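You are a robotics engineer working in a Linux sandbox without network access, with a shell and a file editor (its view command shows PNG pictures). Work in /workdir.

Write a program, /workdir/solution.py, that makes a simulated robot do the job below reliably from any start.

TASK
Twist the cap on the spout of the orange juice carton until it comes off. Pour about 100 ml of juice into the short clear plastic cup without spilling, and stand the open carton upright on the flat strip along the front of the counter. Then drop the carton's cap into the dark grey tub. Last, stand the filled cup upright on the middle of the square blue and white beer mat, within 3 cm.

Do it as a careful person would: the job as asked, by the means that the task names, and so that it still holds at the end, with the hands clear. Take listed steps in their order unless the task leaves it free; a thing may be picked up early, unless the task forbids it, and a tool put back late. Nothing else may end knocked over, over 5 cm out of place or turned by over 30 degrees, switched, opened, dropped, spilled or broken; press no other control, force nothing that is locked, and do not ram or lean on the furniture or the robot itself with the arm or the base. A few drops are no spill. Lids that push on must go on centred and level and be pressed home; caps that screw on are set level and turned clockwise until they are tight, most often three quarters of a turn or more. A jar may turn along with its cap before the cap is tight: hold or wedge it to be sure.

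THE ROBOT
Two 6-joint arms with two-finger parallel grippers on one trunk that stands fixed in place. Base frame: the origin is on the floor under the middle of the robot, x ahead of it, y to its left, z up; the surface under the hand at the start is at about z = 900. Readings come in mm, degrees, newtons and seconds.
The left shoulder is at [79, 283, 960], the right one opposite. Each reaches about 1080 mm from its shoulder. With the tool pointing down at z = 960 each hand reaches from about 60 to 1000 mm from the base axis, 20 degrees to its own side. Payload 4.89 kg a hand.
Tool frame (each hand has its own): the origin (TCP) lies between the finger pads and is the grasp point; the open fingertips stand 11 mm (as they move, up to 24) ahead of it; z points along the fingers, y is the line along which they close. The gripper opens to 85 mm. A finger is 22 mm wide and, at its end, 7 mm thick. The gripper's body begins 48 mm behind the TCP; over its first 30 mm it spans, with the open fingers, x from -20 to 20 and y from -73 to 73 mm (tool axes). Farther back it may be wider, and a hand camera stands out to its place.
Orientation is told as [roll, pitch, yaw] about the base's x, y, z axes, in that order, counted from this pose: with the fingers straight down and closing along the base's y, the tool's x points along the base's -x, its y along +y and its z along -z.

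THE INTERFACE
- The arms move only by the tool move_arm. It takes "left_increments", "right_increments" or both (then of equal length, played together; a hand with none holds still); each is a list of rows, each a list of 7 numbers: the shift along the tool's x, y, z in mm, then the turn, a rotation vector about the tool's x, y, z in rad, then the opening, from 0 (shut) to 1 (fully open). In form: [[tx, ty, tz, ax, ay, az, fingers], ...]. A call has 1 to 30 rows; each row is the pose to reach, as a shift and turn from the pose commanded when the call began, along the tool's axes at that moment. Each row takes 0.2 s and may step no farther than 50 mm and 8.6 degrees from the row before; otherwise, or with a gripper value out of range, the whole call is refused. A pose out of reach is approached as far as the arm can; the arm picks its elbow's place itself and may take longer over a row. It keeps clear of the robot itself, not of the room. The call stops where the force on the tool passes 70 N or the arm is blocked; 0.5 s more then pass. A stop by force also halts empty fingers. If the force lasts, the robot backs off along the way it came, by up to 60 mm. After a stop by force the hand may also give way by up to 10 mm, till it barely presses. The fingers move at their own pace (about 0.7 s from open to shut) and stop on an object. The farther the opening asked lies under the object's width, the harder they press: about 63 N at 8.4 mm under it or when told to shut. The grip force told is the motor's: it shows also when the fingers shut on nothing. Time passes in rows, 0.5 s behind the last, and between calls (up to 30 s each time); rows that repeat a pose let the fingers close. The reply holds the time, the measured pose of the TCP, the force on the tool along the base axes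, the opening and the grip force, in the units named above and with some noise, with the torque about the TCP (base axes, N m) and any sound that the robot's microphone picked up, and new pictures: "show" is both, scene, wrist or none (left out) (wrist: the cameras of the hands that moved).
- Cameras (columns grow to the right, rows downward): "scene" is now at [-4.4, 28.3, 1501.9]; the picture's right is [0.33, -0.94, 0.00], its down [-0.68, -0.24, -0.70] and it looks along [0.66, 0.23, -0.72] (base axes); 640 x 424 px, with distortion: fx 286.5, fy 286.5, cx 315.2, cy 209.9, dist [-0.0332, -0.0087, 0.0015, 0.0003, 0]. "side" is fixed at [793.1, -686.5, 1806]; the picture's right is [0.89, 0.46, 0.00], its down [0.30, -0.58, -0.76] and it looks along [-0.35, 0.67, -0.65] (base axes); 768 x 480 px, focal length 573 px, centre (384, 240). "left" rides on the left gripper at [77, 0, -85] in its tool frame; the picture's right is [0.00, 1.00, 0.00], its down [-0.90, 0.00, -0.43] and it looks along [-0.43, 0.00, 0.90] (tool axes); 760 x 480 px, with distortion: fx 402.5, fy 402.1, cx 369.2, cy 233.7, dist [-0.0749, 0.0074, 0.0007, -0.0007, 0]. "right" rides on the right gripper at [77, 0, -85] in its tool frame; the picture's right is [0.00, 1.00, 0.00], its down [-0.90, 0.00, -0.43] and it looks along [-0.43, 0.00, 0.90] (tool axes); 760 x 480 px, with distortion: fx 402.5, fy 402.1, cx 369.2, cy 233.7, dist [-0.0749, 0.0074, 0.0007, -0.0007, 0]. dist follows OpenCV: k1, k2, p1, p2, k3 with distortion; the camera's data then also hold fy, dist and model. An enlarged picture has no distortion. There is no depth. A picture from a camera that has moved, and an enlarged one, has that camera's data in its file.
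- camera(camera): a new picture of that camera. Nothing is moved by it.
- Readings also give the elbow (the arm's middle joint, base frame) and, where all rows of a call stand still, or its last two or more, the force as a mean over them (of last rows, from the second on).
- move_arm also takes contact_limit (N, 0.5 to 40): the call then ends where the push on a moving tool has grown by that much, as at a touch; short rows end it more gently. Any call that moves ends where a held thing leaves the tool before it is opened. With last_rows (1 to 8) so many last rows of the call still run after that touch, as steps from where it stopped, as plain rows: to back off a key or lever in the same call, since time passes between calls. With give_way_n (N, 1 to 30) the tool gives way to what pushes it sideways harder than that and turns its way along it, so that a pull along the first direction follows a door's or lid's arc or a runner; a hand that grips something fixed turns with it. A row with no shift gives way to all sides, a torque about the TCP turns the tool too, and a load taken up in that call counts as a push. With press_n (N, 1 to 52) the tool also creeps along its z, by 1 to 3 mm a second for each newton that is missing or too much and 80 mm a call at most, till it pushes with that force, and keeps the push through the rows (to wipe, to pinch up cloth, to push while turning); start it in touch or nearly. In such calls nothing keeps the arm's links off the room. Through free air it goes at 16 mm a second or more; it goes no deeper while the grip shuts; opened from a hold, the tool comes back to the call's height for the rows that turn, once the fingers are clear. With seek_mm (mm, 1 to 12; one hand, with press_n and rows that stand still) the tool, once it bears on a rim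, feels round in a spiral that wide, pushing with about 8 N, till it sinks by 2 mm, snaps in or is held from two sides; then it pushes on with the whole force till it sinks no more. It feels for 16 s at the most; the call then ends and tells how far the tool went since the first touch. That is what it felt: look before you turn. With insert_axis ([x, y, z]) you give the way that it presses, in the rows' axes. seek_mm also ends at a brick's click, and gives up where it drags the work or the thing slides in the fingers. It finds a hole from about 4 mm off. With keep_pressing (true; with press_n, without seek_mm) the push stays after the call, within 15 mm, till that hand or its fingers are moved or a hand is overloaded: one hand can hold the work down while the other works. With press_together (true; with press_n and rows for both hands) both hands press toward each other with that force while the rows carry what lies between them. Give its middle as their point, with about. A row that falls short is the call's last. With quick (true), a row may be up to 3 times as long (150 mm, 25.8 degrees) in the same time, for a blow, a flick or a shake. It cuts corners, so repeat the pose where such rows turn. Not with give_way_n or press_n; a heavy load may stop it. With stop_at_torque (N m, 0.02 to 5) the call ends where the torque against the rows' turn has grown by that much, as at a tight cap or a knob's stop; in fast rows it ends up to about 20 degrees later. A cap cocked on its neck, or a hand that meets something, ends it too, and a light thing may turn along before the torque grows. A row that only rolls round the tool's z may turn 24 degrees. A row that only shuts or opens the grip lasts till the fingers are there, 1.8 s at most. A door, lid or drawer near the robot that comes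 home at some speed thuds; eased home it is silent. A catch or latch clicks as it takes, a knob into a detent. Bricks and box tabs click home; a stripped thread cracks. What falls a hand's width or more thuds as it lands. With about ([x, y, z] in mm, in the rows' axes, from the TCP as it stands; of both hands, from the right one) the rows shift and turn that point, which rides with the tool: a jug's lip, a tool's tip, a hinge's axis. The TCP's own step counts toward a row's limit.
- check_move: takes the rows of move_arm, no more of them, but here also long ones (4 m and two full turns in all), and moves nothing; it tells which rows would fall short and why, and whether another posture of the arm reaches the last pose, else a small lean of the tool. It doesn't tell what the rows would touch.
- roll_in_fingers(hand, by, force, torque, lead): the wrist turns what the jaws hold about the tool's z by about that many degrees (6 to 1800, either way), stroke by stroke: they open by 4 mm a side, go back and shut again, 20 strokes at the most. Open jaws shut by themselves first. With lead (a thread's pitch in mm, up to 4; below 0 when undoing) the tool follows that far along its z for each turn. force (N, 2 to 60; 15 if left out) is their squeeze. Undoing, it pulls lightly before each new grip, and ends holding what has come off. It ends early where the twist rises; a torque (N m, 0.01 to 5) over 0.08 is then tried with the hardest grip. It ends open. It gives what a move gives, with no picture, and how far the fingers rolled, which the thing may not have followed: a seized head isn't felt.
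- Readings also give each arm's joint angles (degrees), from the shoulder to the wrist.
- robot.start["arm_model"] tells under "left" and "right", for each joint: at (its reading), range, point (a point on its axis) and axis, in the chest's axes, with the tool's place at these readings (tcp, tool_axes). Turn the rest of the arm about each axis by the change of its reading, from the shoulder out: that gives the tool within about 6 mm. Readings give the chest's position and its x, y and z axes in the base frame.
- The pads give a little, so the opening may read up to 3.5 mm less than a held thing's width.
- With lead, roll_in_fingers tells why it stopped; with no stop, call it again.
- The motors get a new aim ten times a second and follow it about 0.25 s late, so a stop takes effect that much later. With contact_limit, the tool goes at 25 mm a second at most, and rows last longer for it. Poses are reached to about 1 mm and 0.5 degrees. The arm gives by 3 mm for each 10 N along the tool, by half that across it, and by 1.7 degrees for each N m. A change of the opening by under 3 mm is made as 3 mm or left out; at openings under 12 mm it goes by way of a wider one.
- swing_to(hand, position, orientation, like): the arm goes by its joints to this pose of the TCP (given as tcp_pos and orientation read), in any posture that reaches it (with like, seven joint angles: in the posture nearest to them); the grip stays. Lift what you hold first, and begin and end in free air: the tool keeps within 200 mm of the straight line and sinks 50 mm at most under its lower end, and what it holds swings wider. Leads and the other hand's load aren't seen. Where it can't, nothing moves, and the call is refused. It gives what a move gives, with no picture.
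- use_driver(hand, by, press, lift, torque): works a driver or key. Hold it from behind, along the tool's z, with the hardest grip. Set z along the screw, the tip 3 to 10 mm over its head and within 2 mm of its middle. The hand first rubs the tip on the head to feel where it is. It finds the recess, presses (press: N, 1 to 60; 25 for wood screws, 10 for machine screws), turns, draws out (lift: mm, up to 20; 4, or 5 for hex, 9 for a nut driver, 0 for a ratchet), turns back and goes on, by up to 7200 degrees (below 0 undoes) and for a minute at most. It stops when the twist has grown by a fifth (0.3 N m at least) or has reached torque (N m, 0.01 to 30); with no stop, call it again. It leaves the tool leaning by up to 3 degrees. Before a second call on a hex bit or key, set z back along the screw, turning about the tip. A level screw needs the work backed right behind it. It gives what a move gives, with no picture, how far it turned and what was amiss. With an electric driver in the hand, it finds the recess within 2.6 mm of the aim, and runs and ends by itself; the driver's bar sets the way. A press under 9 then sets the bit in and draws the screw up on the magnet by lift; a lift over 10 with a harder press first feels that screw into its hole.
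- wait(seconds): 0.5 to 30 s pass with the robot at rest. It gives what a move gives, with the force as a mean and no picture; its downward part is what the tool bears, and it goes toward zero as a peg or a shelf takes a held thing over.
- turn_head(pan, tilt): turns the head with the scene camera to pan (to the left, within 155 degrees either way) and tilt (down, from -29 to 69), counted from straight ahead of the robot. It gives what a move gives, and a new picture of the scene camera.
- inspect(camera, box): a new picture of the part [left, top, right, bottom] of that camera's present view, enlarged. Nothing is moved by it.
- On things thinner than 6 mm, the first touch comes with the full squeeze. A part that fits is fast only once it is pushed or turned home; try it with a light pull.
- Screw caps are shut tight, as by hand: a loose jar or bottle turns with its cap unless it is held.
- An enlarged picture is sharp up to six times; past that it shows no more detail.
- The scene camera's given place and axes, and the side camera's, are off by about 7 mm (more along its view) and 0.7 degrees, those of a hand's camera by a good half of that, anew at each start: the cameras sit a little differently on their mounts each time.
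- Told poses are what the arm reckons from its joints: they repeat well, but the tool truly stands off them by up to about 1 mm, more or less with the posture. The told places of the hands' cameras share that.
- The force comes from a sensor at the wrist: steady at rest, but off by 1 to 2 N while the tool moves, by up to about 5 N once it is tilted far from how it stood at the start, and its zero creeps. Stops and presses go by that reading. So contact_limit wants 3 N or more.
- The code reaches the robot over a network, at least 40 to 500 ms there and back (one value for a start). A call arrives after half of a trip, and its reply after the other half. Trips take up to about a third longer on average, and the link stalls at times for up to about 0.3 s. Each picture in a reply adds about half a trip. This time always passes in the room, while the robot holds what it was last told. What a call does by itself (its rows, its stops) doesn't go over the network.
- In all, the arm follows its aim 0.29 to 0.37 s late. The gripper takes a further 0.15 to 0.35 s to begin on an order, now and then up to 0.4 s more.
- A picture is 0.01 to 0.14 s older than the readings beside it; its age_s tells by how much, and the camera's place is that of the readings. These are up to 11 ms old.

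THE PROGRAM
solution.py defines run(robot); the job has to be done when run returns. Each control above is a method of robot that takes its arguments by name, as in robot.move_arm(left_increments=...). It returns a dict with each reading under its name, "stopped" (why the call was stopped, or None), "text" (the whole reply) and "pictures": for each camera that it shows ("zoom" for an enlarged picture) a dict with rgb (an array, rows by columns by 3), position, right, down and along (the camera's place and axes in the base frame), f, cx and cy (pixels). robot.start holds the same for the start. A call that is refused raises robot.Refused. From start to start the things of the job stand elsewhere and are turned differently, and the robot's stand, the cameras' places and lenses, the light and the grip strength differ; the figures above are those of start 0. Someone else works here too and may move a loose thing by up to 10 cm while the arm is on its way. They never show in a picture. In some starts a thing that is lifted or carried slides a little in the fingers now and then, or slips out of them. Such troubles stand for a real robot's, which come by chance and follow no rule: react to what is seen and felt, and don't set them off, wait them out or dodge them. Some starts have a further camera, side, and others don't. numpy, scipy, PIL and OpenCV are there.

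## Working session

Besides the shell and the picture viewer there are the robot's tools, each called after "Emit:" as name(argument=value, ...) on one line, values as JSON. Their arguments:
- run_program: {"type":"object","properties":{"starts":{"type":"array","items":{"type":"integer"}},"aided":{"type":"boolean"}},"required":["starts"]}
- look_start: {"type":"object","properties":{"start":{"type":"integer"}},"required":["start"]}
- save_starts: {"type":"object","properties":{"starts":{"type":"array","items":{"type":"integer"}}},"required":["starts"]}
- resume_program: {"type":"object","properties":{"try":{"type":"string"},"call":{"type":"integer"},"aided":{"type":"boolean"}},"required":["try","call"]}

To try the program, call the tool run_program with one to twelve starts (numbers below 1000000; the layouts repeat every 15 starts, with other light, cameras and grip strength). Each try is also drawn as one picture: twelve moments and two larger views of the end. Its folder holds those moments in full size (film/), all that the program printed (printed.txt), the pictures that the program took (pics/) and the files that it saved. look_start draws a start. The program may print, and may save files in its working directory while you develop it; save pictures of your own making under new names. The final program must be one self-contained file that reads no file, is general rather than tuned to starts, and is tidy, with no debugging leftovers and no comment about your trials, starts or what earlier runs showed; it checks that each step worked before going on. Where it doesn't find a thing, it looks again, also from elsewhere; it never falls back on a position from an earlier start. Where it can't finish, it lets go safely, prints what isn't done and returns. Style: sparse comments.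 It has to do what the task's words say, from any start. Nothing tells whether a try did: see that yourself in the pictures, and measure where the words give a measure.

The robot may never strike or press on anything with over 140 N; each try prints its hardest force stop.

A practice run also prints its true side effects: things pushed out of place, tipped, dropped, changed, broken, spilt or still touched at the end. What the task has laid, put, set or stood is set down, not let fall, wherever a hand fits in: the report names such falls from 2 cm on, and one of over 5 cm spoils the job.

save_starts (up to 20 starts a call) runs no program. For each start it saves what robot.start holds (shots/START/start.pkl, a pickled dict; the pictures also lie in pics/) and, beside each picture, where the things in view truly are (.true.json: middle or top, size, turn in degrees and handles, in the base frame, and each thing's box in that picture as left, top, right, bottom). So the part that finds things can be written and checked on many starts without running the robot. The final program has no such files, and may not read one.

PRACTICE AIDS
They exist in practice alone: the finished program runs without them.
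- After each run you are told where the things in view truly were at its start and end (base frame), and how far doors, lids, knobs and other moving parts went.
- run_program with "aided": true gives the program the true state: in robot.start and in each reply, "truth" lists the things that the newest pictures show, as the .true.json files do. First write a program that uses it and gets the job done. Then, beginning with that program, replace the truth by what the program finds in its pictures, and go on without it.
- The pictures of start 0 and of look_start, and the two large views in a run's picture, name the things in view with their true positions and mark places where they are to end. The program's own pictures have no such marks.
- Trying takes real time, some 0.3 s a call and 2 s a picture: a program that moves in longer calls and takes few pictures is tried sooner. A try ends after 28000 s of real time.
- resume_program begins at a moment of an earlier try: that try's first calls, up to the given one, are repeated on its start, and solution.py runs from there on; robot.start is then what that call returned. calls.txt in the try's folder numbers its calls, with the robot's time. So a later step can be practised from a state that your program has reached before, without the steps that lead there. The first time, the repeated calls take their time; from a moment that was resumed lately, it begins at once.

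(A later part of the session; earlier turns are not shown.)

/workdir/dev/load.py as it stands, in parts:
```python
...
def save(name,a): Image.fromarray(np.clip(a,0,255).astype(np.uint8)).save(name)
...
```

Emit:
run_program(starts=[142,144,147,149,151,152,153,154,156,165,168,178])

```text
start 142: the program ran to its end; ended at 397 s after 180 calls; force stops 0; side effects: none; picture: runs/035_start142/film.png
truly, at the start (base frame, mm): juice carton middle [400.0, 155.0, 1016.0], turned -53.0 degrees; plastic cup middle [994.0, 248.0, 933.0], turned -90.0 degrees; counter front strip top [410.0, -300.0, 900.0], turned -90.0 degrees; lid middle [400.0, 155.0, 1131.0], turned -53.0 degrees; scrap tub middle [457.0, 541.0, 938.0], turned 158.0 degrees; beer mat middle [500.0, -259.0, 901.0], turned -109.0 degrees
truly, at the end (base frame, mm): juice carton middle [420.0, -520.0, 1016.0], turned -146.0 degrees; plastic cup middle [510.0, -261.0, 940.0], turned -136.0 degrees; counter front strip top [410.0, -300.0, 900.0], turned -90.0 degrees; lid middle [454.0, 540.0, 916.0], turned -173.0 degrees; scrap tub middle [457.0, 541.0, 938.0], turned 158.0 degrees; beer mat middle [500.0, -259.0, 901.0], turned -109.0 degrees; small block middle [610.0, 503.0, 922.0], turned -76.0 degrees; sugar syrup pump middle [822.0, 800.0, 1115.0], slid to -0.0 (shut 0.0, open 13.0)
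truly, parts that move: sugar syrup pump slides from 0 (shut) to 13 (open) mm: -0 at the start, -0 to -0 on the way, -0 at the end; second lane key slides from 0 (shut) to 5 (open) mm: -0 at the start, -0 to -0 on the way, -0 at the end; first lane key slides from 0 (shut) to 5 (open) mm: -0 at the start, -0 to -0 on the way, -0 at the end; third lane key slides from 0 (shut) to 5 (open) mm: -0 at the start, -0 to -0 on the way, -0 at the end; first cup carrier slides from 0 (shut) to 395 (open) mm: 0 at the start, 0 to 0 on the way, 0 at the end; second cup carrier slides from 0 (shut) to 368 (open) mm: 0 at the start, 0 to 0 on the way, 0 at the end; third cup carrier slides from 0 (shut) to 318 (open) mm: 0 at the start, 0 to 0 on the way, 0 at the end; main switch turns from 0 (shut) to 90 (open) degrees: 0 at the start, 0 to 0 on the way, 0 at the end
Poured about 94 ml.
The cup stands 11 mm from the middle of the mat.
Done.

start 144: the program ran to its end; ended at 403 s after 191 calls; force stops 0; side effects: none; picture: runs/035_start144/film.png
truly, at the start (base frame, mm): juice carton middle [441.0, 222.0, 1016.0], turned 27.0 degrees; plastic cup middle [994.0, 298.0, 933.0], turned -90.0 degrees; counter front strip top [410.0, -250.0, 900.0], turned -90.0 degrees; lid middle [441.0, 222.0, 1131.0], turned 27.0 degrees; scrap tub middle [439.0, 392.0, 938.0], turned -1.0 degrees; beer mat middle [476.0, -212.0, 901.0], turned 3.0 degrees; crown cap middle [429.0, 375.0, 907.0], turned -1.0 degrees; crown cap middle [459.0, 392.0, 907.0], turned -1.0 degrees; crown cap middle [429.0, 409.0, 907.0], turned -1.0 degrees
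truly, at the end (base frame, mm): juice carton middle [399.0, -703.0, 1016.0], turned -79.0 degrees; plastic cup middle [490.0, -212.0, 940.0], turned -126.0 degrees; counter front strip top [410.0, -250.0, 900.0], turned -90.0 degrees; lid middle [413.0, 392.0, 914.0], turned -108.0 degrees; scrap tub middle [439.0, 392.0, 938.0], turned -1.0 degrees; beer mat middle [476.0, -212.0, 901.0], turned 3.0 degrees; small block middle [560.0, 510.0, 922.0], turned -76.0 degrees
truly, parts that move: second lane key slides from 0 (shut) to 5 (open) mm: -0 at the start, -0 to -0 on the way, -0 at the end; first lane key slides from 0 (shut) to 5 (open) mm: -0 at the start, -0 to -0 on the way, -0 at the end; third lane key slides from 0 (shut) to 5 (open) mm: -0 at the start, -0 to -0 on the way, -0 at the end; first cup carrier slides from 0 (shut) to 395 (open) mm: 0 at the start, 0 to 0 on the way, 0 at the end; second cup carrier slides from 0 (shut) to 368 (open) mm: 0 at the start, 0 to 0 on the way, 0 at the end; third cup carrier slides from 0 (shut) to 318 (open) mm: 0 at the start, 0 to 0 on the way, 0 at the end; main switch turns from 0 (shut) to 90 (open) degrees: 0 at the start, 0 to 0 on the way, 0 at the end; fourth lane key slides from 0 (shut) to 5 (open) mm: -0 at the start, -0 to -0 on the way, -0 at the end
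Poured about 99 ml.
The cup stands 15 mm from the middle of the mat.
Done.

start 147: the program ran to its end; ended at 351 s after 176 calls; force stops 0; side effects: none; picture: runs/035_start147/film.png
truly, at the start (base frame, mm): juice carton middle [398.0, 151.0, 1016.0], turned 155.0 degrees; plastic cup middle [994.0, 248.0, 933.0], turned -90.0 degrees; counter front strip top [410.0, -300.0, 900.0], turned -90.0 degrees; lid middle [398.0, 151.0, 1131.0], turned 155.0 degrees; scrap tub middle [437.0, 493.0, 938.0], turned 12.0 degrees; beer mat middle [464.0, -196.0, 901.0], turned -119.0 degrees; crown cap middle [431.0, 474.0, 907.0], turned 12.0 degrees
truly, at the end (base frame, mm): juice carton middle [439.0, -419.0, 1016.0], turned 50.0 degrees; plastic cup middle [465.0, -196.0, 940.0], turned -135.0 degrees; counter front strip top [410.0, -300.0, 900.0], turned -90.0 degrees; lid middle [437.0, 492.0, 916.0], turned 16.0 degrees; scrap tub middle [437.0, 493.0, 938.0], turned 12.0 degrees; beer mat middle [464.0, -196.0, 901.0], turned -119.0 degrees; small block middle [610.0, 532.0, 922.0], turned -76.0 degrees; sugar syrup pump middle [822.0, 800.0, 1115.0], slid to -0.0 (shut 0.0, open 13.0)
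truly, parts that move: sugar syrup pump slides from 0 (shut) to 13 (open) mm: -0 at the start, -0 to -0 on the way, -0 at the end; second lane key slides from 0 (shut) to 5 (open) mm: -0 at the start, -0 to -0 on the way, -0 at the end; first lane key slides from 0 (shut) to 5 (open) mm: -0 at the start, -0 to -0 on the way, -0 at the end; third lane key slides from 0 (shut) to 5 (open) mm: -0 at the start, -0 to -0 on the way, -0 at the end; first cup carrier slides from 0 (shut) to 395 (open) mm: 0 at the start, 0 to 0 on the way, 0 at the end; second cup carrier slides from 0 (shut) to 368 (open) mm: 0 at the start, 0 to 0 on the way, 0 at the end; third cup carrier slides from 0 (shut) to 318 (open) mm: 0 at the start, 0 to 0 on the way, 0 at the end; main switch turns from 0 (shut) to 90 (open) degrees: 0 at the start, 0 to 0 on the way, 0 at the end
Poured about 98 ml.
The cup stands 1 mm from the middle of the mat.
Done.

start 149: the program ran to its end; ended at 349 s after 220 calls; force stops 0; side effects: none; picture: runs/035_start149/film.png
truly, at the start (base frame, mm): juice carton middle [400.0, 193.0, 1016.0], turned -22.0 degrees; plastic cup middle [944.0, 248.0, 933.0], turned -90.0 degrees; counter front strip top [360.0, -300.0, 900.0], turned -90.0 degrees; lid middle [400.0, 193.0, 1131.0], turned -22.0 degrees; scrap tub middle [300.0, 493.0, 938.0], turned -24.0 degrees; beer mat middle [391.0, 53.0, 901.0], turned 95.0 degrees; crown cap middle [318.0, 485.0, 907.0], turned -24.0 degrees; crown cap middle [284.0, 481.0, 907.0], turned -24.0 degrees; small block middle [516.0, 460.0, 922.0], turned -76.0 degrees
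truly, at the end (base frame, mm): juice carton middle [400.0, -579.0, 1016.0], turned -156.0 degrees; plastic cup middle [393.0, 56.0, 940.0], turned -97.0 degrees; counter front strip top [360.0, -300.0, 900.0], turned -90.0 degrees; lid middle [274.0, 504.0, 918.0], turned 24.0 degrees; scrap tub middle [300.0, 493.0, 938.0], turned -24.0 degrees; beer mat middle [391.0, 53.0, 901.0], turned 95.0 degrees; small block middle [516.0, 460.0, 922.0], turned -76.0 degrees; crown cap middle [318.0, 485.0, 907.0], turned -24.0 degrees; crown cap middle [298.0, 513.0, 907.0], turned -24.0 degrees; crown cap middle [282.0, 478.0, 907.0], turned -22.0 degrees
truly, parts that move: sugar syrup pump slides from 0 (shut) to 13 (open) mm: -0 at the start, -0 to -0 on the way, -0 at the end; second lane key slides from 0 (shut) to 5 (open) mm: -0 at the start, -0 to -0 on the way, -0 at the end; first lane key slides from 0 (shut) to 5 (open) mm: -0 at the start, -0 to -0 on the way, -0 at the end; third lane key slides from 0 (shut) to 5 (open) mm: -0 at the start, -0 to -0 on the way, -0 at the end; first cup carrier slides from 0 (shut) to 395 (open) mm: 0 at the start, 0 to 0 on the way, -0 at the end; second cup carrier slides from 0 (shut) to 368 (open) mm: 0 at the start, 0 to 0 on the way, 0 at the end; third cup carrier slides from 0 (shut) to 318 (open) mm: 0 at the start, 0 to 0 on the way, 0 at the end; fourth cup carrier slides from 0 (shut) to 319 (open) mm: 0 at the start, 0 to 0 on the way, 0 at the end
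Poured about 106 ml.
The cup stands 2 mm from the middle of the mat.
Done.

start 151: the program ran to its end; ended at 312 s after 187 calls; force stops 0; side effects: none; picture: runs/035_start151/film.png
truly, at the start (base frame, mm): juice carton middle [483.0, 145.0, 1016.0], turned 53.0 degrees; plastic cup middle [994.0, 248.0, 933.0], turned -90.0 degrees; counter front strip top [410.0, -300.0, 900.0], turned -90.0 degrees; lid middle [483.0, 145.0, 1131.0], turned 53.0 degrees; scrap tub middle [375.0, 563.0, 938.0], turned -152.0 degrees; beer mat middle [328.0, -134.0, 901.0], turned -124.0 degrees; crown cap middle [392.0, 552.0, 907.0], turned -152.0 degrees; crown cap middle [357.0, 554.0, 907.0], turned -152.0 degrees; small block middle [666.0, 460.0, 922.0], turned -76.0 degrees
truly, at the end (base frame, mm): juice carton middle [443.0, -342.0, 1016.0], turned -29.0 degrees; plastic cup middle [332.0, -131.0, 940.0], turned -141.0 degrees; counter front strip top [410.0, -300.0, 900.0], turned -90.0 degrees; lid middle [372.0, 562.0, 916.0], turned -56.0 degrees; scrap tub middle [375.0, 563.0, 938.0], turned -152.0 degrees; beer mat middle [328.0, -134.0, 901.0], turned -124.0 degrees; small block middle [666.0, 460.0, 922.0], turned -76.0 degrees; crown cap middle [392.0, 552.0, 907.0], turned -152.0 degrees; crown cap middle [376.0, 583.0, 907.0], turned -152.0 degrees; crown cap middle [357.0, 554.0, 907.0], turned -152.0 degrees
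truly, parts that move: sugar syrup pump slides from 0 (shut) to 13 (open) mm: -0 at the start, -0 to -0 on the way, -0 at the end; second lane key slides from 0 (shut) to 5 (open) mm: -0 at the start, -0 to -0 on the way, -0 at the end; first lane key slides from 0 (shut) to 5 (open) mm: -0 at the start, -0 to -0 on the way, -0 at the end; third lane key slides from 0 (shut) to 5 (open) mm: -0 at the start, -0 to -0 on the way, -0 at the end; first cup carrier slides from 0 (shut) to 395 (open) mm: 0 at the start, 0 to 0 on the way, -0 at the end; second cup carrier slides from 0 (shut) to 368 (open) mm: 0 at the start, 0 to 0 on the way, 0 at the end; third cup carrier slides from 0 (shut) to 318 (open) mm: 0 at the start, 0 to 0 on the way, 0 at the end; main switch turns from 0 (shut) to 90 (open) degrees: 0 at the start, 0 to 0 on the way, 0 at the end
Poured about 100 ml.
The cup stands 5 mm from the middle of the mat.
Done.

start 152: the program ran to its end; ended at 354 s after 196 calls; force stops 0; side effects: none; picture: runs/035_start152/film.png
truly, at the start (base frame, mm): juice carton middle [388.0, 111.0, 1016.0], turned 174.0 degrees; plastic cup middle [944.0, 198.0, 933.0], turned -90.0 degrees; counter front strip top [360.0, -350.0, 900.0], turned -90.0 degrees; lid middle [388.0, 111.0, 1131.0], turned 174.0 degrees; scrap tub middle [396.0, 241.0, 938.0], turned 123.0 degrees; beer mat middle [370.0, -105.0, 901.0], turned -177.0 degrees; crown cap middle [387.0, 223.0, 907.0], turned 123.0 degrees
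truly, at the end (base frame, mm): juice carton middle [381.0, -220.0, 1016.0], turned 82.0 degrees; plastic cup middle [369.0, -100.0, 940.0], turned -142.0 degrees; counter front strip top [360.0, -350.0, 900.0], turned -90.0 degrees; lid middle [394.0, 242.0, 916.0], turned -29.0 degrees; scrap tub middle [396.0, 241.0, 938.0], turned 123.0 degrees; beer mat middle [370.0, -105.0, 901.0], turned -177.0 degrees; small block middle [500.0, 410.0, 922.0], turned -76.0 degrees; crown cap middle [416.0, 242.0, 907.0], turned 123.0 degrees; sugar syrup bottle middle [790.0, 750.0, 992.0], turned -90.0 degrees
truly, parts that move: sugar syrup pump slides from 0 (shut) to 13 (open) mm: -0 at the start, -0 to -0 on the way, -0 at the end; second lane key slides from 0 (shut) to 5 (open) mm: -0 at the start, -0 to -0 on the way, -0 at the end; first lane key slides from 0 (shut) to 5 (open) mm: -0 at the start, -0 to -0 on the way, -0 at the end; third lane key slides from 0 (shut) to 5 (open) mm: -0 at the start, -0 to -0 on the way, -0 at the end; first cup carrier slides from 0 (shut) to 395 (open) mm: 0 at the start, 0 to 0 on the way, 0 at the end; second cup carrier slides from 0 (shut) to 368 (open) mm: 0 at the start, 0 to 0 on the way, 0 at the end; third cup carrier slides from 0 (shut) to 318 (open) mm: 0 at the start, 0 to 0 on the way, 0 at the end; fourth cup carrier slides from 0 (shut) to 319 (open) mm: 0 at the start, 0 to 0 on the way, 0 at the end
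Poured about 96 ml.
The cup stands 8 mm from the middle of the mat.
Done.

start 153: the program ran to its end; ended at 334 s after 189 calls; force stops 0; side effects: none; picture: runs/035_start153/film.png
truly, at the start (base frame, mm): juice carton middle [536.0, 209.0, 1016.0], turned 36.0 degrees; plastic cup middle [994.0, 298.0, 933.0], turned -90.0 degrees; counter front strip top [410.0, -250.0, 900.0], turned -90.0 degrees; lid middle [536.0, 209.0, 1131.0], turned 36.0 degrees; scrap tub middle [431.0, 561.0, 938.0], turned 120.0 degrees; beer mat middle [441.0, -160.0, 901.0], turned -56.0 degrees; crown cap middle [421.0, 543.0, 907.0], turned 120.0 degrees; crown cap middle [451.0, 561.0, 907.0], turned 120.0 degrees; crown cap middle [421.0, 578.0, 907.0], turned 120.0 degrees
truly, at the end (base frame, mm): juice carton middle [402.0, -580.0, 1016.0], turned -65.0 degrees; plastic cup middle [444.0, -163.0, 940.0], turned -139.0 degrees; counter front strip top [410.0, -250.0, 900.0], turned -90.0 degrees; lid middle [428.0, 560.0, 916.0], turned -60.0 degrees; scrap tub middle [431.0, 561.0, 938.0], turned 120.0 degrees; beer mat middle [441.0, -160.0, 901.0], turned -56.0 degrees; small block middle [610.0, 566.0, 922.0], turned -76.0 degrees
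truly, parts that move: second lane key slides from 0 (shut) to 5 (open) mm: -0 at the start, -0 to -0 on the way, -0 at the end; first lane key slides from 0 (shut) to 5 (open) mm: -0 at the start, -0 to -0 on the way, -0 at the end; third lane key slides from 0 (shut) to 5 (open) mm: -0 at the start, -0 to -0 on the way, -0 at the end; first cup carrier slides from 0 (shut) to 395 (open) mm: 0 at the start, 0 to 0 on the way, 0 at the end; second cup carrier slides from 0 (shut) to 368 (open) mm: 0 at the start, 0 to 0 on the way, 0 at the end; third cup carrier slides from 0 (shut) to 318 (open) mm: 0 at the start, 0 to 0 on the way, 0 at the end; main switch turns from 0 (shut) to 90 (open) degrees: 0 at the start, 0 to 0 on the way, 0 at the end; fourth lane key slides from 0 (shut) to 5 (open) mm: -0 at the start, -0 to -0 on the way, -0 at the end
Poured about 98 ml.
The cup stands 4 mm from the middle of the mat.
Done.

start 154: the program ran to its end; ended at 344 s after 186 calls; force stops 0; side effects: none; picture: runs/035_start154/film.png
truly, at the start (base frame, mm): juice carton middle [515.0, 163.0, 1016.0], turned 39.0 degrees; plastic cup middle [994.0, 248.0, 933.0], turned -90.0 degrees; counter front strip top [410.0, -300.0, 900.0], turned -90.0 degrees; lid middle [515.0, 163.0, 1131.0], turned 39.0 degrees; scrap tub middle [504.0, 504.0, 938.0], turned -15.0 degrees; beer mat middle [434.0, -129.0, 901.0], turned -80.0 degrees; crown cap middle [490.0, 490.0, 907.0], turned -15.0 degrees; crown cap middle [523.0, 499.0, 907.0], turned -15.0 degrees; crown cap middle [499.0, 523.0, 907.0], turned -15.0 degrees; small block middle [610.0, 530.0, 922.0], turned -76.0 degrees
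truly, at the end (base frame, mm): juice carton middle [438.0, -359.0, 1016.0], turned -31.0 degrees; plastic cup middle [439.0, -130.0, 940.0], turned -133.0 degrees; counter front strip top [410.0, -300.0, 900.0], turned -90.0 degrees; lid middle [502.0, 505.0, 916.0], turned -72.0 degrees; scrap tub middle [504.0, 504.0, 938.0], turned -15.0 degrees; beer mat middle [434.0, -129.0, 901.0], turned -80.0 degrees; small block middle [610.0, 530.0, 922.0], turned -76.0 degrees; sugar syrup pump middle [822.0, 800.0, 1115.0], slid to -0.0 (shut 0.0, open 13.0)
truly, parts that move: sugar syrup pump slides from 0 (shut) to 13 (open) mm: -0 at the start, -0 to -0 on the way, -0 at the end; second lane key slides from 0 (shut) to 5 (open) mm: -0 at the start, -0 to -0 on the way, -0 at the end; first lane key slides from 0 (shut) to 5 (open) mm: -0 at the start, -0 to -0 on the way, -0 at the end; third lane key slides from 0 (shut) to 5 (open) mm: -0 at the start, -0 to -0 on the way, -0 at the end; first cup carrier slides from 0 (shut) to 395 (open) mm: 0 at the start, 0 to 0 on the way, 0 at the end; second cup carrier slides from 0 (shut) to 368 (open) mm: 0 at the start, 0 to 0 on the way, 0 at the end; third cup carrier slides from 0 (shut) to 318 (open) mm: 0 at the start, 0 to 0 on the way, 0 at the end; main switch turns from 0 (shut) to 90 (open) degrees: 0 at the start, 0 to 0 on the way, 0 at the end
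Poured about 99 ml.
The cup stands 3 mm from the middle of the mat.
Done.

start 156: the program ran to its end; ended at 344 s after 186 calls; force stops 0; side effects: none; picture: runs/035_start156/film.png
truly, at the start (base frame, mm): juice carton middle [464.0, 202.0, 1016.0], turned 64.0 degrees; plastic cup middle [994.0, 248.0, 933.0], turned -90.0 degrees; counter front strip top [410.0, -300.0, 900.0], turned -90.0 degrees; lid middle [464.0, 202.0, 1131.0], turned 64.0 degrees; scrap tub middle [357.0, 428.0, 938.0], turned 88.0 degrees; beer mat middle [383.0, -82.0, 901.0], turned 168.0 degrees; crown cap middle [374.0, 418.0, 907.0], turned 88.0 degrees; crown cap middle [339.0, 418.0, 907.0], turned 88.0 degrees; crown cap middle [358.0, 448.0, 907.0], turned 88.0 degrees; small block middle [495.0, 460.0, 922.0], turned -76.0 degrees
truly, at the end (base frame, mm): juice carton middle [422.0, -300.0, 1016.0], turned -22.0 degrees; plastic cup middle [377.0, -81.0, 940.0], turned -136.0 degrees; counter front strip top [410.0, -300.0, 900.0], turned -90.0 degrees; lid middle [340.0, 444.0, 914.0], turned -69.0 degrees; scrap tub middle [357.0, 428.0, 938.0], turned 88.0 degrees; beer mat middle [383.0, -82.0, 901.0], turned 168.0 degrees; small block middle [495.0, 460.0, 922.0], turned -76.0 degrees; crown cap middle [356.0, 451.0, 907.0], turned 89.0 degrees; sugar syrup pump middle [822.0, 800.0, 1115.0], slid to -0.0 (shut 0.0, open 13.0)
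truly, parts that move: sugar syrup pump slides from 0 (shut) to 13 (open) mm: -0 at the start, -0 to -0 on the way, -0 at the end; second lane key slides from 0 (shut) to 5 (open) mm: -0 at the start, -0 to -0 on the way, -0 at the end; first lane key slides from 0 (shut) to 5 (open) mm: -0 at the start, -0 to -0 on the way, -0 at the end; third lane key slides from 0 (shut) to 5 (open) mm: -0 at the start, -0 to -0 on the way, -0 at the end; first cup carrier slides from 0 (shut) to 395 (open) mm: 0 at the start, 0 to 0 on the way, -0 at the end; second cup carrier slides from 0 (shut) to 368 (open) mm: 0 at the start, 0 to 0 on the way, 0 at the end; third cup carrier slides from 0 (shut) to 318 (open) mm: 0 at the start, 0 to 0 on the way, 0 at the end; main switch turns from 0 (shut) to 90 (open) degrees: 0 at the start, 0 to 0 on the way, 0 at the end
Poured about 99 ml.
The cup stands 9 mm from the middle of the mat.
Done.

start 165: the program ran to its end; ended at 340 s after 189 calls; force stops 0; side effects: none; picture: runs/035_start165/film.png
truly, at the start (base frame, mm): juice carton middle [463.0, 150.0, 1016.0], turned -69.0 degrees; plastic cup middle [944.0, 248.0, 933.0], turned -90.0 degrees; counter front strip top [360.0, -300.0, 900.0], turned -90.0 degrees; lid middle [463.0, 150.0, 1131.0], turned -69.0 degrees; scrap tub middle [303.0, 469.0, 938.0], turned 64.0 degrees; beer mat middle [310.0, -140.0, 901.0], turned 140.0 degrees; crown cap middle [315.0, 453.0, 907.0], turned 64.0 degrees; small block middle [560.0, 528.0, 922.0], turned -76.0 degrees; crown cap middle [312.0, 487.0, 907.0], turned 64.0 degrees; crown cap middle [283.0, 467.0, 907.0], turned 64.0 degrees
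truly, at the end (base frame, mm): juice carton middle [401.0, -597.0, 1016.0], turned -158.0 degrees; plastic cup middle [317.0, -140.0, 940.0], turned -143.0 degrees; counter front strip top [360.0, -300.0, 900.0], turned -90.0 degrees; lid middle [287.0, 487.0, 913.0], turned -74.0 degrees; scrap tub middle [303.0, 469.0, 938.0], turned 64.0 degrees; beer mat middle [310.0, -140.0, 901.0], turned 140.0 degrees; small block middle [560.0, 528.0, 922.0], turned -76.0 degrees; sugar syrup pump middle [772.0, 800.0, 1115.0], slid to -0.0 (shut 0.0, open 13.0); crown cap middle [315.0, 484.0, 907.0], turned 65.0 degrees
truly, parts that move: sugar syrup pump slides from 0 (shut) to 13 (open) mm: -0 at the start, -0 to -0 on the way, -0 at the end; second lane key slides from 0 (shut) to 5 (open) mm: -0 at the start, -0 to -0 on the way, -0 at the end; first lane key slides from 0 (shut) to 5 (open) mm: -0 at the start, -0 to -0 on the way, -0 at the end; third lane key slides from 0 (shut) to 5 (open) mm: -0 at the start, -0 to -0 on the way, -0 at the end; first cup carrier slides from 0 (shut) to 395 (open) mm: 0 at the start, 0 to 0 on the way, 0 at the end; second cup carrier slides from 0 (shut) to 368 (open) mm: 0 at the start, 0 to 0 on the way, 0 at the end; third cup carrier slides from 0 (shut) to 318 (open) mm: 0 at the start, 0 to 0 on the way, 0 at the end; fourth lane key slides from 0 (shut) to 5 (open) mm: -0 at the start, -0 to -0 on the way, -0 at the end
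Poured about 101 ml.
The cup stands 6 mm from the middle of the mat.
Done.

start 168: the program ran to its end; ended at 313 s after 188 calls; force stops 0; side effects: none; picture: runs/035_start168/film.png
truly, at the start (base frame, mm): juice carton middle [536.0, 209.0, 1016.0], turned 36.0 degrees; plastic cup middle [994.0, 298.0, 933.0], turned -90.0 degrees; counter front strip top [410.0, -250.0, 900.0], turned -90.0 degrees; lid middle [536.0, 209.0, 1131.0], turned 36.0 degrees; scrap tub middle [431.0, 561.0, 938.0], turned 120.0 degrees; beer mat middle [441.0, -160.0, 901.0], turned -56.0 degrees
truly, at the end (base frame, mm): juice carton middle [438.0, -338.0, 1016.0], turned -28.0 degrees; plastic cup middle [439.0, -156.0, 940.0], turned -136.0 degrees; counter front strip top [410.0, -250.0, 900.0], turned -90.0 degrees; lid middle [429.0, 560.0, 916.0], turned -60.0 degrees; scrap tub middle [431.0, 561.0, 938.0], turned 120.0 degrees; beer mat middle [441.0, -160.0, 901.0], turned -56.0 degrees; small block middle [610.0, 566.0, 922.0], turned -76.0 degrees; crown cap middle [451.0, 561.0, 907.0], turned 120.0 degrees; crown cap middle [421.0, 544.0, 907.0], turned 120.0 degrees; crown cap middle [421.0, 578.0, 907.0], turned 120.0 degrees
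truly, parts that move: second lane key slides from 0 (shut) to 5 (open) mm: -0 at the start, -0 to -0 on the way, -0 at the end; first lane key slides from 0 (shut) to 5 (open) mm: -0 at the start, -0 to -0 on the way, -0 at the end; third lane key slides from 0 (shut) to 5 (open) mm: -0 at the start, -0 to -0 on the way, -0 at the end; first cup carrier slides from 0 (shut) to 395 (open) mm: 0 at the start, 0 to 0 on the way, 0 at the end; second cup carrier slides from 0 (shut) to 368 (open) mm: 0 at the start, 0 to 0 on the way, 0 at the end; third cup carrier slides from 0 (shut) to 318 (open) mm: 0 at the start, 0 to 0 on the way, 0 at the end; main switch turns from 0 (shut) to 90 (open) degrees: 0 at the start, 0 to 0 on the way, 0 at the end; fourth lane key slides from 0 (shut) to 5 (open) mm: -0 at the start, -0 to -0 on the way, -0 at the end
Poured about 96 ml.
The cup stands 7 mm from the middle of the mat.
Done.

start 178: the program ran to its end; ended at 342 s after 181 calls; force stops 0; side effects: none; picture: runs/035_start178/film.png
truly, at the start (base frame, mm): juice carton middle [393.0, 198.0, 1016.0], turned -179.0 degrees; plastic cup middle [994.0, 248.0, 933.0], turned -90.0 degrees; counter front strip top [410.0, -300.0, 900.0], turned -90.0 degrees; lid middle [393.0, 198.0, 1131.0], turned -179.0 degrees; scrap tub middle [499.0, 406.0, 938.0], turned 64.0 degrees; beer mat middle [448.0, 14.0, 901.0], turned -125.0 degrees
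truly, at the end (base frame, mm): juice carton middle [399.0, -200.0, 1016.0], turned 83.0 degrees; plastic cup middle [448.0, 12.0, 940.0], turned -124.0 degrees; counter front strip top [410.0, -300.0, 900.0], turned -90.0 degrees; lid middle [525.0, 407.0, 915.0], turned -13.0 degrees; scrap tub middle [499.0, 406.0, 938.0], turned 64.0 degrees; beer mat middle [448.0, 14.0, 901.0], turned -125.0 degrees; small block middle [610.0, 499.0, 922.0], turned -76.0 degrees; sugar syrup pump middle [822.0, 800.0, 1115.0], slid to -0.0 (shut 0.0, open 13.0)
truly, parts that move: sugar syrup pump slides from 0 (shut) to 13 (open) mm: -0 at the start, -0 to -0 on the way, -0 at the end; second lane key slides from 0 (shut) to 5 (open) mm: -0 at the start, -0 to -0 on the way, -0 at the end; first lane key slides from 0 (shut) to 5 (open) mm: -0 at the start, -0 to -0 on the way, -0 at the end; third lane key slides from 0 (shut) to 5 (open) mm: -0 at the start, -0 to -0 on the way, -0 at the end; fourth lane key slides from 0 (shut) to 5 (open) mm: -0 at the start, -0 to -0 on the way, -0 at the end; first cup carrier slides from 0 (shut) to 395 (open) mm: 0 at the start, 0 to 0 on the way, 0 at the end; second cup carrier slides from 0 (shut) to 368 (open) mm: 0 at the start, 0 to 0 on the way, 0 at the end; third cup carrier slides from 0 (shut) to 318 (open) mm: 0 at the start, 0 to 0 on the way, 0 at the end
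Poured about 96 ml.
The cup stands 5 mm from the middle of the mat.
Done.
```

```bash
cd /workdir; cmp solution.py runs/035_start178/solution.py && echo same; python3 dev/envelope.py 035; for d in runs/035_start*; do echo -n "${d: -3} "; awk '{c=substr($4,1,1); if($4=="camera")c="C"; if($4=="check_move")c="k"; if($4=="roll_in_fingers")c="|R|"; printf "%s",c}' $d/calls.txt | sed -E 's/(mi){6,}/[pour]/g'; echo; done
python3 - <<'E'
import glob
from PIL import Image, ImageDraw
ims=[]
for d in sorted(glob.glob('/workdir/runs/035_start*')):
    f=sorted(glob.glob(d+'/film/*.png'))[-1]
    im=Image.open(f).convert('RGB').crop((0,90,640,350)); ImageDraw.Draw(im).text((4,4),d[-3:],fill=(255,255,0)); ims.append(im)
W,H=ims[0].size
m=Image.new('RGB',(W*3,H*4))
for i,im in enumerate(ims): m.paste(im,((i%3)*W,(i//3)*H))
m.save('/tmp/ends.png')
E
```

```text
same
142 tkmskmsCkmmmmmCCmmmmmmCmmCCiiiiiiikmmmmCmmmmmmmmmkmsikmmmm|R|mmkmmkmmCimmmmmmmim[pour]mwimCmmmmmmmmmmmmmmkmCkmkmkmmmmkmkmCsikmmmmCCmmmmmmCmmmkmi
144 tkmkmtissCtikmmmmmCCmmmmmmCmmCCiiiiiiiikmmmmCmmmmmmmmmmkmsikmmmm|R|mmkmmkmmmCimmmmim[pour]mwimCmmmmmmmmmmmmmmmmmmmkmCkmkmkmmmmkmkmCsikmmmmCCmmmmmmCmmmkmi
147 tkmskmsCkmmmmmCCmmmmmCmmCCiiiiiiikmmmmCmmmmmmmmmkmsikmmmm|R|mmkmmkmmCimmmmim[pour]mwimCmmmmmmmmmmmkmCkmkmkmmmmkmkmCsikmmmmCCmmmmmCmmmkmi
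149 tkmskmsCkmmmmmCCmmmmmmmCmmCCiiiiiiikmmmmCmmmmmmmmkmsikmmmm|R|mmkmmkmmCimmmmmmim[pour]mwii[pour]mwii[pour]mwimCmmmmmmmmmmmmmmkmCkmkmkmmmmkmkmCikmmmmCCmmmmCmmmkmi
151 tkmskmsCkmmmmmCCmmmmmCmmCCiiiiiiikmmmmCmmmmmmmmmkmsikmmmm|R|mmkmmkmmCimmmmmim[pour]mwimCmmmmmmmmmmmkmCkmkmkmmmmkmkmCsikmmmmCCmmmmmCmmmkmi
152 tkmskmsCkmmmmmCCmmmCmmmmmCmmCCiiiiikmmmmCmmmmmmmmmkmsikmmmm|R|mmkmmkmmCimmmmmmmmmim[pour]mwii[pour]mwimCmmmmmmmmmmkmCkmkmkmmmmkmkmCsikmmmmCCmmmmmCmmmkmi
153 tkmkmtissCtikmmmmmCCmmmmmmCmmCCiiiiiiiikmmmmCmmmmmmmmmkmsikmmmm|R|mmkmmkmmCimmmim[pour]mwimCmmmmmmmmmmmmmkmCkmkmkmmmmkmkmCsikmmmmCCmmmmmCmmmkmi
154 tkmkmtissCtikmmmmmCCmmmmmCmmCCiiiiiiikmmmmCmmmmmmmmmkmsikmmmm|R|mmkmmkmmmCimmmmmim[pour]mwimCmmmmmmmmmmmkmCkmkmkmmmmkmkmCsikmmmmCCmmmmmCmmmkmi
156 tkmskmsCkmmmmmCCmmmmmCmmCCiiiiiiikmmmmCmmmmmmmmmmkmsikmmmm|R|mmkmmkmmmCimmmim[pour]mwimCmmmmmmmmmmmkmCkmkmkmmmmkmkmCsikmmmmCCmmmmmmCmmmkmi
165 tkmskmsCkmmmmmCCmmmmmCmmCCiiiiiiikmmmmCmmmmmmmmmkmsikmmmm|R|mmkmmkmmCimmmmmim[pour]mwimCmmmmmmmmmmmmmkmCkmkmkmmmmkmkmCsikmmmmCCmmmmmCmmmkmi
168 tkmkmtissCtikmmmmmCCmmmmmmCmmCCiiiiiiiikmmmmCmmmmmmmmmkmsikmmmm|R|mmkmmkmmCimmmmim[pour]mwii[pour]mwimCmmmmmmmmmmmkmCkmkmkmmmmkmkmCsikmmmmCCmmmmmCmmmkmi
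178 tkmskmsCkmmmmmCCmmmmmmmmCmmCCiiiiiiikmmmmCmmmmmmmmmkmsikmmmm|R|mmkmmkmmmCimmmmmim[pour]mwimCmmmmmmmmmkmCkmkmkmmmmkmkmCsikmmmmCCmmmCmmmkmi
```

View /tmp/env.png

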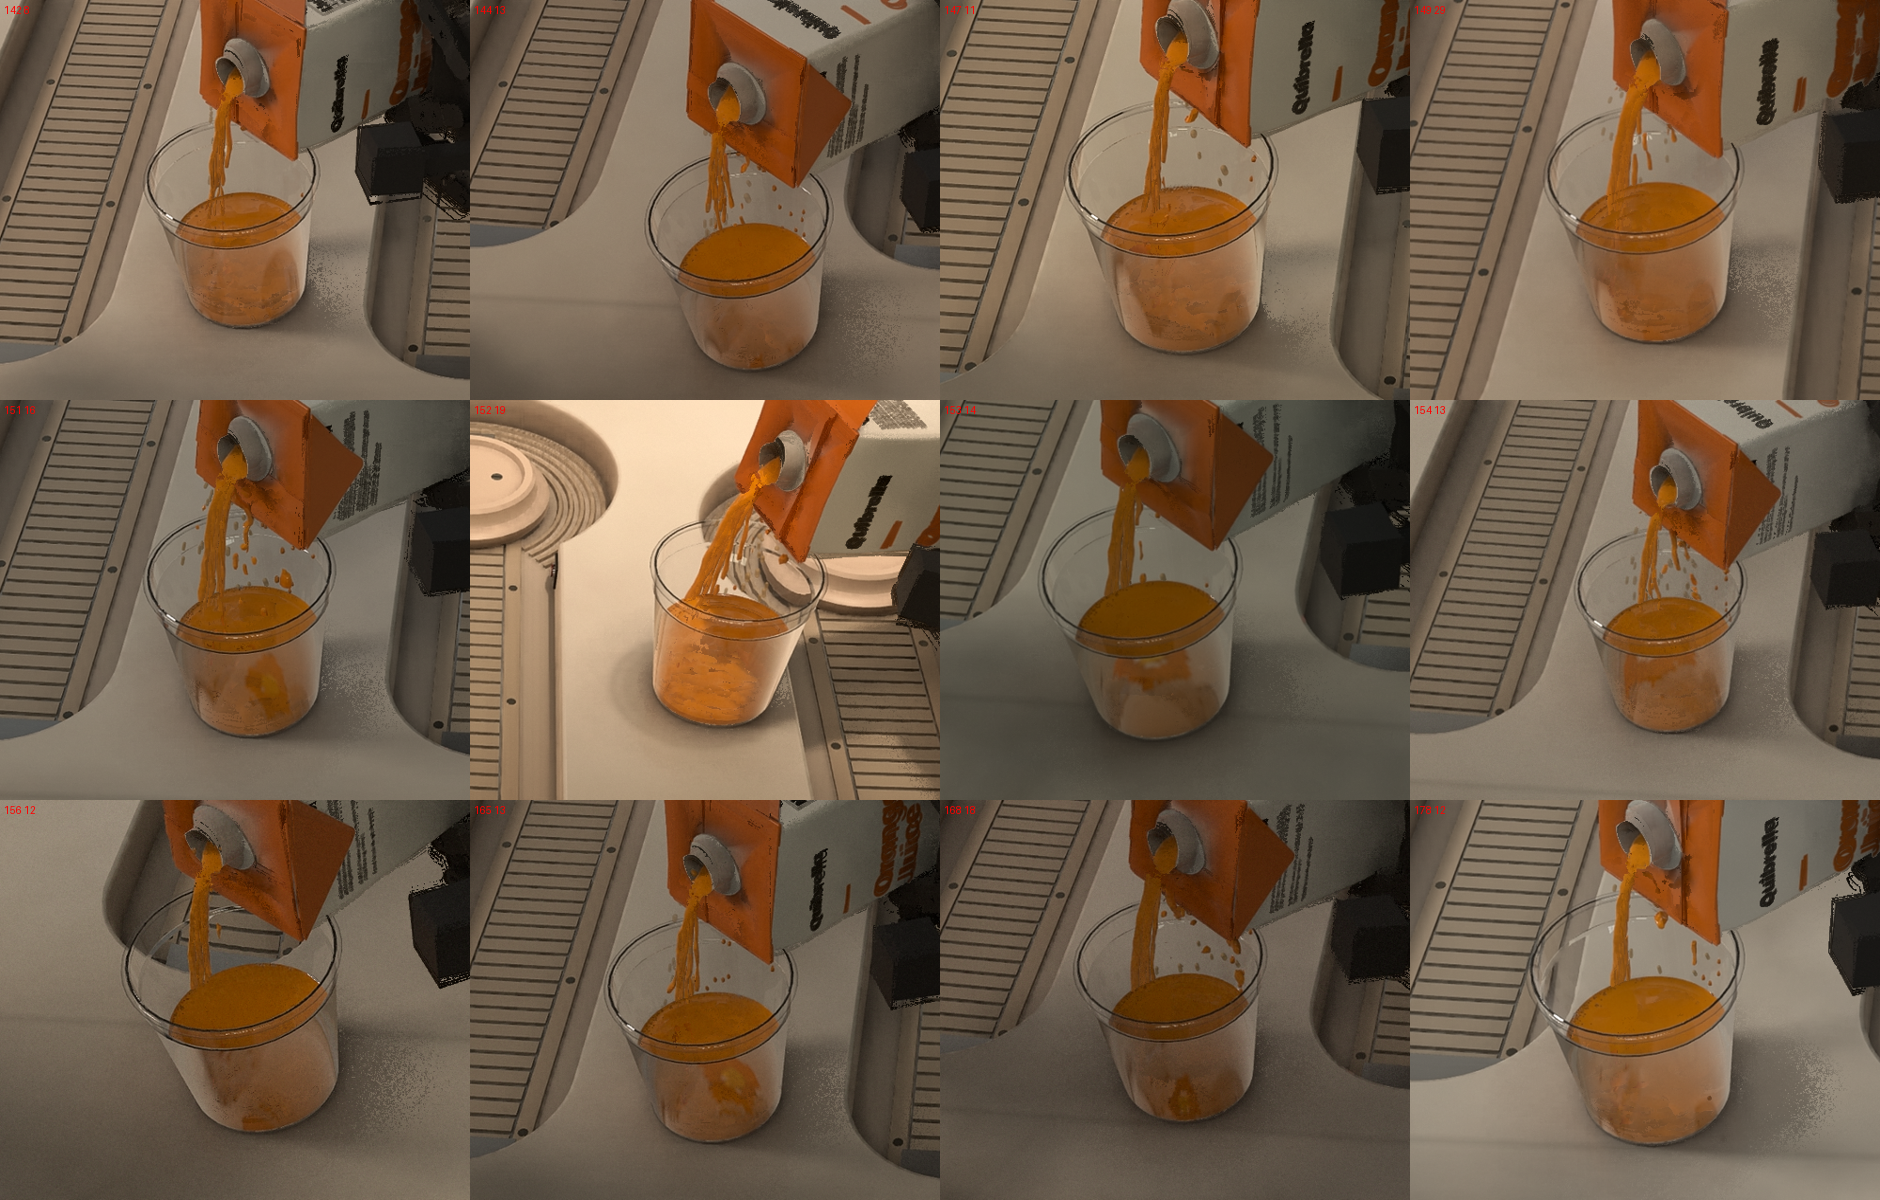

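View /tmp/ends.png

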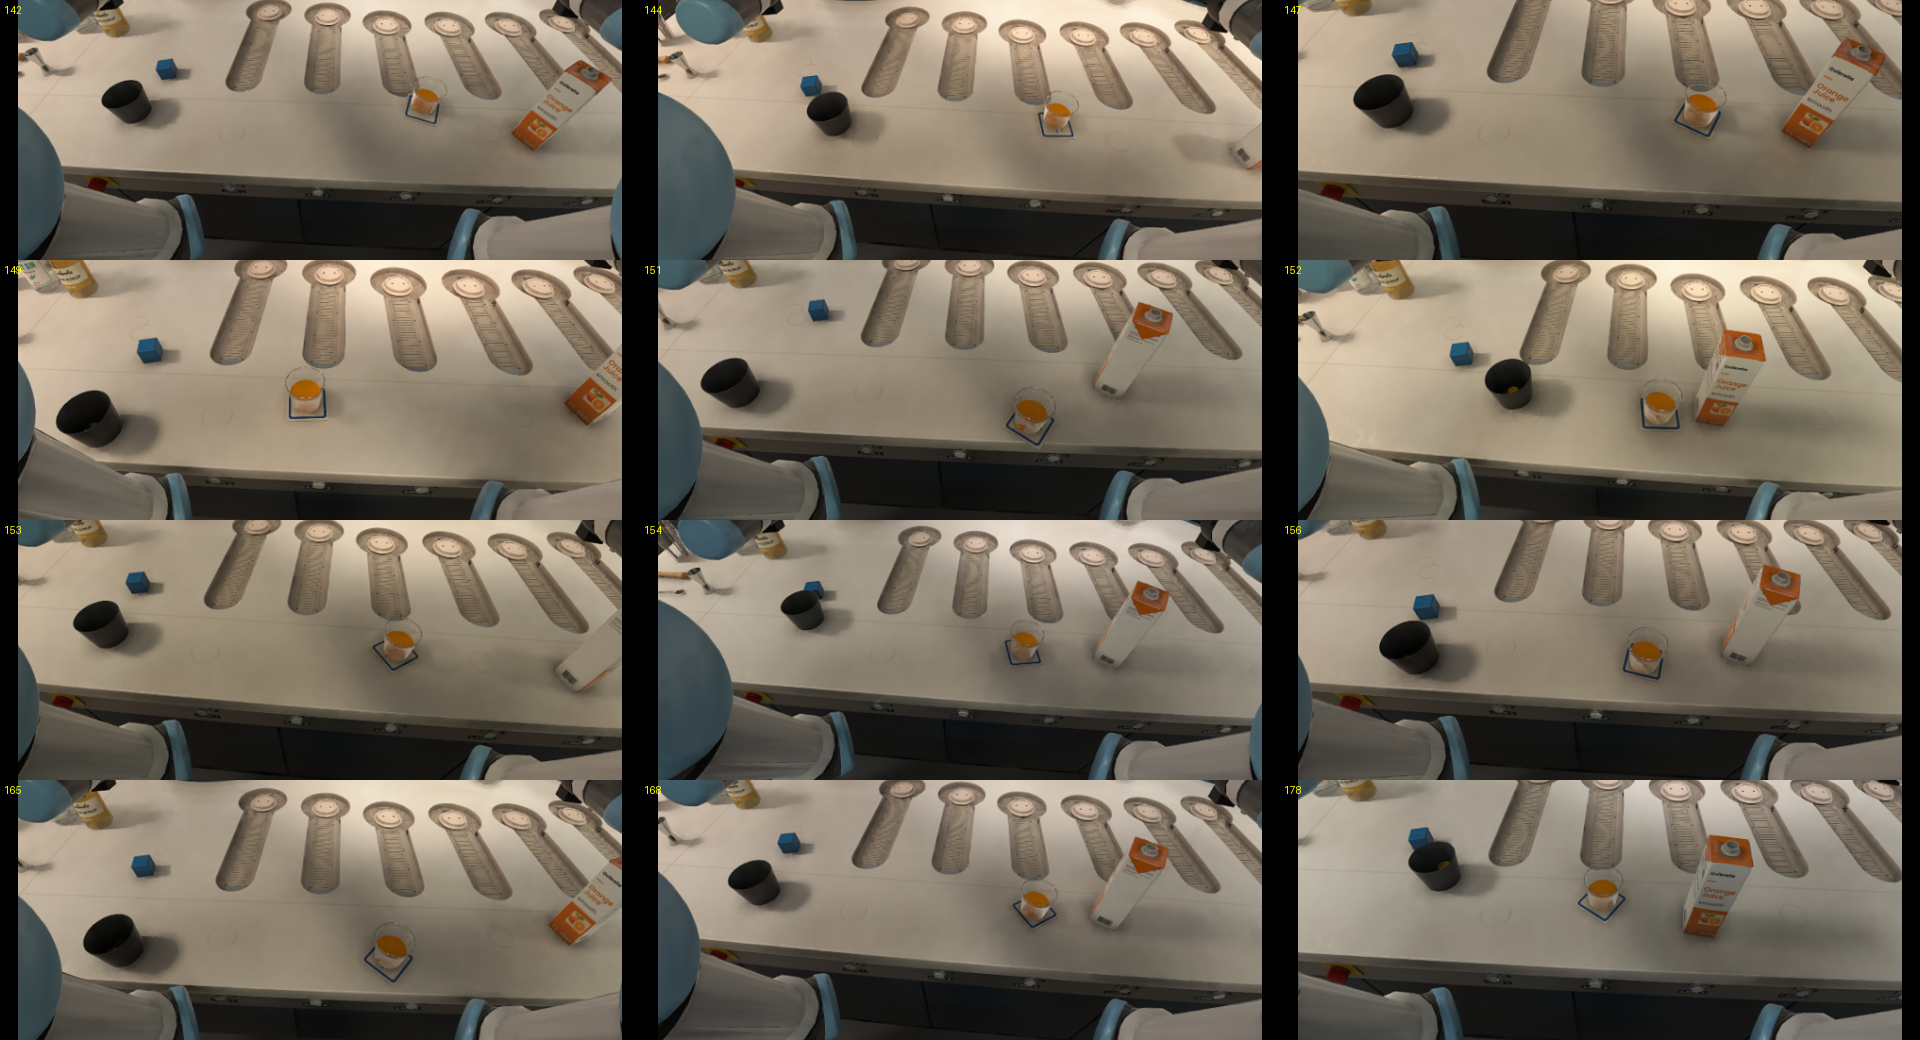

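```bash
cd /workdir; grep -n "def carry_carton" -A32 solution.py; python3 - <<'E'
import glob
from PIL import Image, ImageDraw
fs=[f for f in sorted(glob.glob('/workdir/runs/035_start152/pics/*_right.png')) if 18<int(f.split('/')[-1][:3])<42][:10]
m=Image.new('RGB',(5*330,2*210))
for i,f in enumerate(fs):
    im=Image.open(f).convert('RGB').resize((330,210)); ImageDraw.Draw(im).text((4,4),f.split('/')[-1],fill=(255,0,0)); m.paste(im,((i%5)*330,(i//5)*210))
m.save('/tmp/m.png')
E
```

```text
1106:    def carry_carton(self, way):
1107-        """Carry the carton low over the counter, making up for any slide in the fingers."""
1108-        arm, stops = self.right, strides(way)
1109-        for _ in range(len(stops) + 20):
1110-            level = self.upright(self.carton, arm.heading)
1111-            if abs(level[0][2] - arm.pose[0][2]) > 4 or np.abs(level[1] - arm.pose[1]).max() > 0.08:
1112-                arm.go(level, speed=40, spin=15, show='wrist')
1113-            elif stops:
1114-                poses = [self.upright(*stop) for stop in stops[:7]]
1115-                touched = arm.go(*poses, speed=100, spin=25, touch=3, show='wrist')
1116-                off = [apart(place, self.carton) + 4 * abs(wrap(yaw - arm.heading)) for place, yaw in stops[:7]]
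1117-                stops = stops[np.argmin(off) + (min(off) < 10) if touched else 7:]
1118-            else:
1119-                return
1120-            if self.carton_slid() > 40:
1121-                break
1122-        self.lower_carton()
1123-        raise Trouble('the carton has slid in the fingers')
1124-
1125-    def strip_cost(self, places, depth):
1126-        """What it costs to stand the carton at places, for one on the strip about that far from the edge."""
1127-        return (0.5 * abs(self.depth(places) - depth) + 5000 * (abs(self.depth(places) - STRIP_DEPTH / 2) > 50)
1128-                + 10 * danger(self.free_round(places) - CARTON_HALF)
1129-                + 10 * danger(apart(places, self.mat) - MAT_HALF - CARTON_RADIUS))
1130-
1131-    def bench_carton(self):
1132-        """Stand the carton where both hands reach it and it leaves the way to the cup free, and grip it anew."""
1133-        def access(places, yaws):
1134-            holding, _ = arm.model(carton_pose(places, yaws))
1135-            cost = self.access_cost(arm, carton_way_in(places, yaws), self.posts(['carton'])) / 10
1136-            for height in (SPOUT_TOP + 50, TRAVEL_HEIGHT + 40):
1137-                twisting, within = self.left.model(top_pose(self.left, places, height), DOWN)
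1138-                cost += 8 * danger(np.where(within, arms_gap(holding, twisting), 0))
```

View /tmp/m.png

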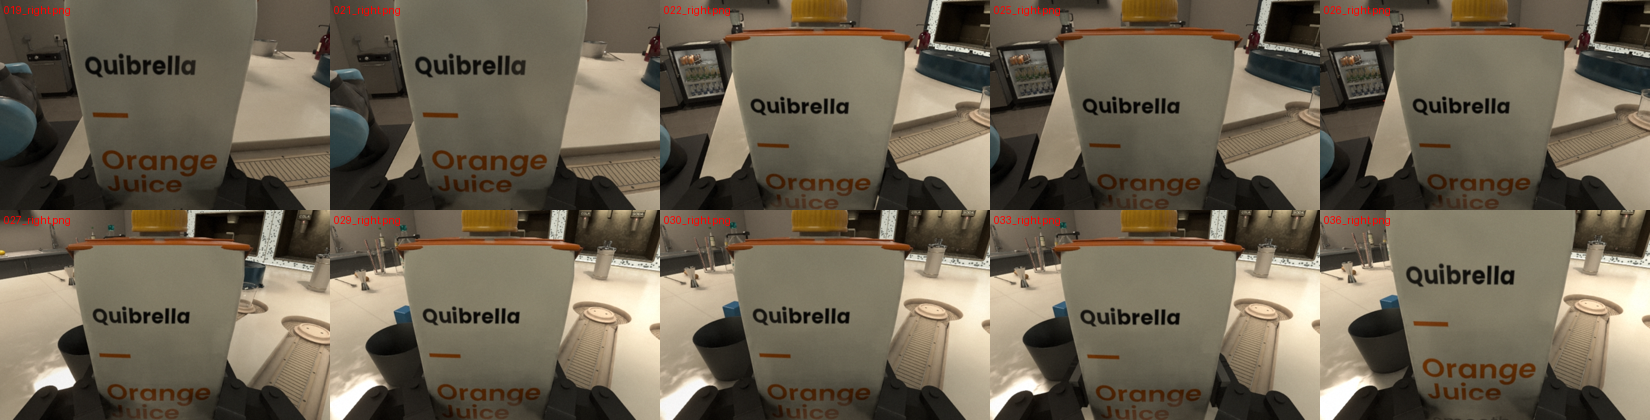

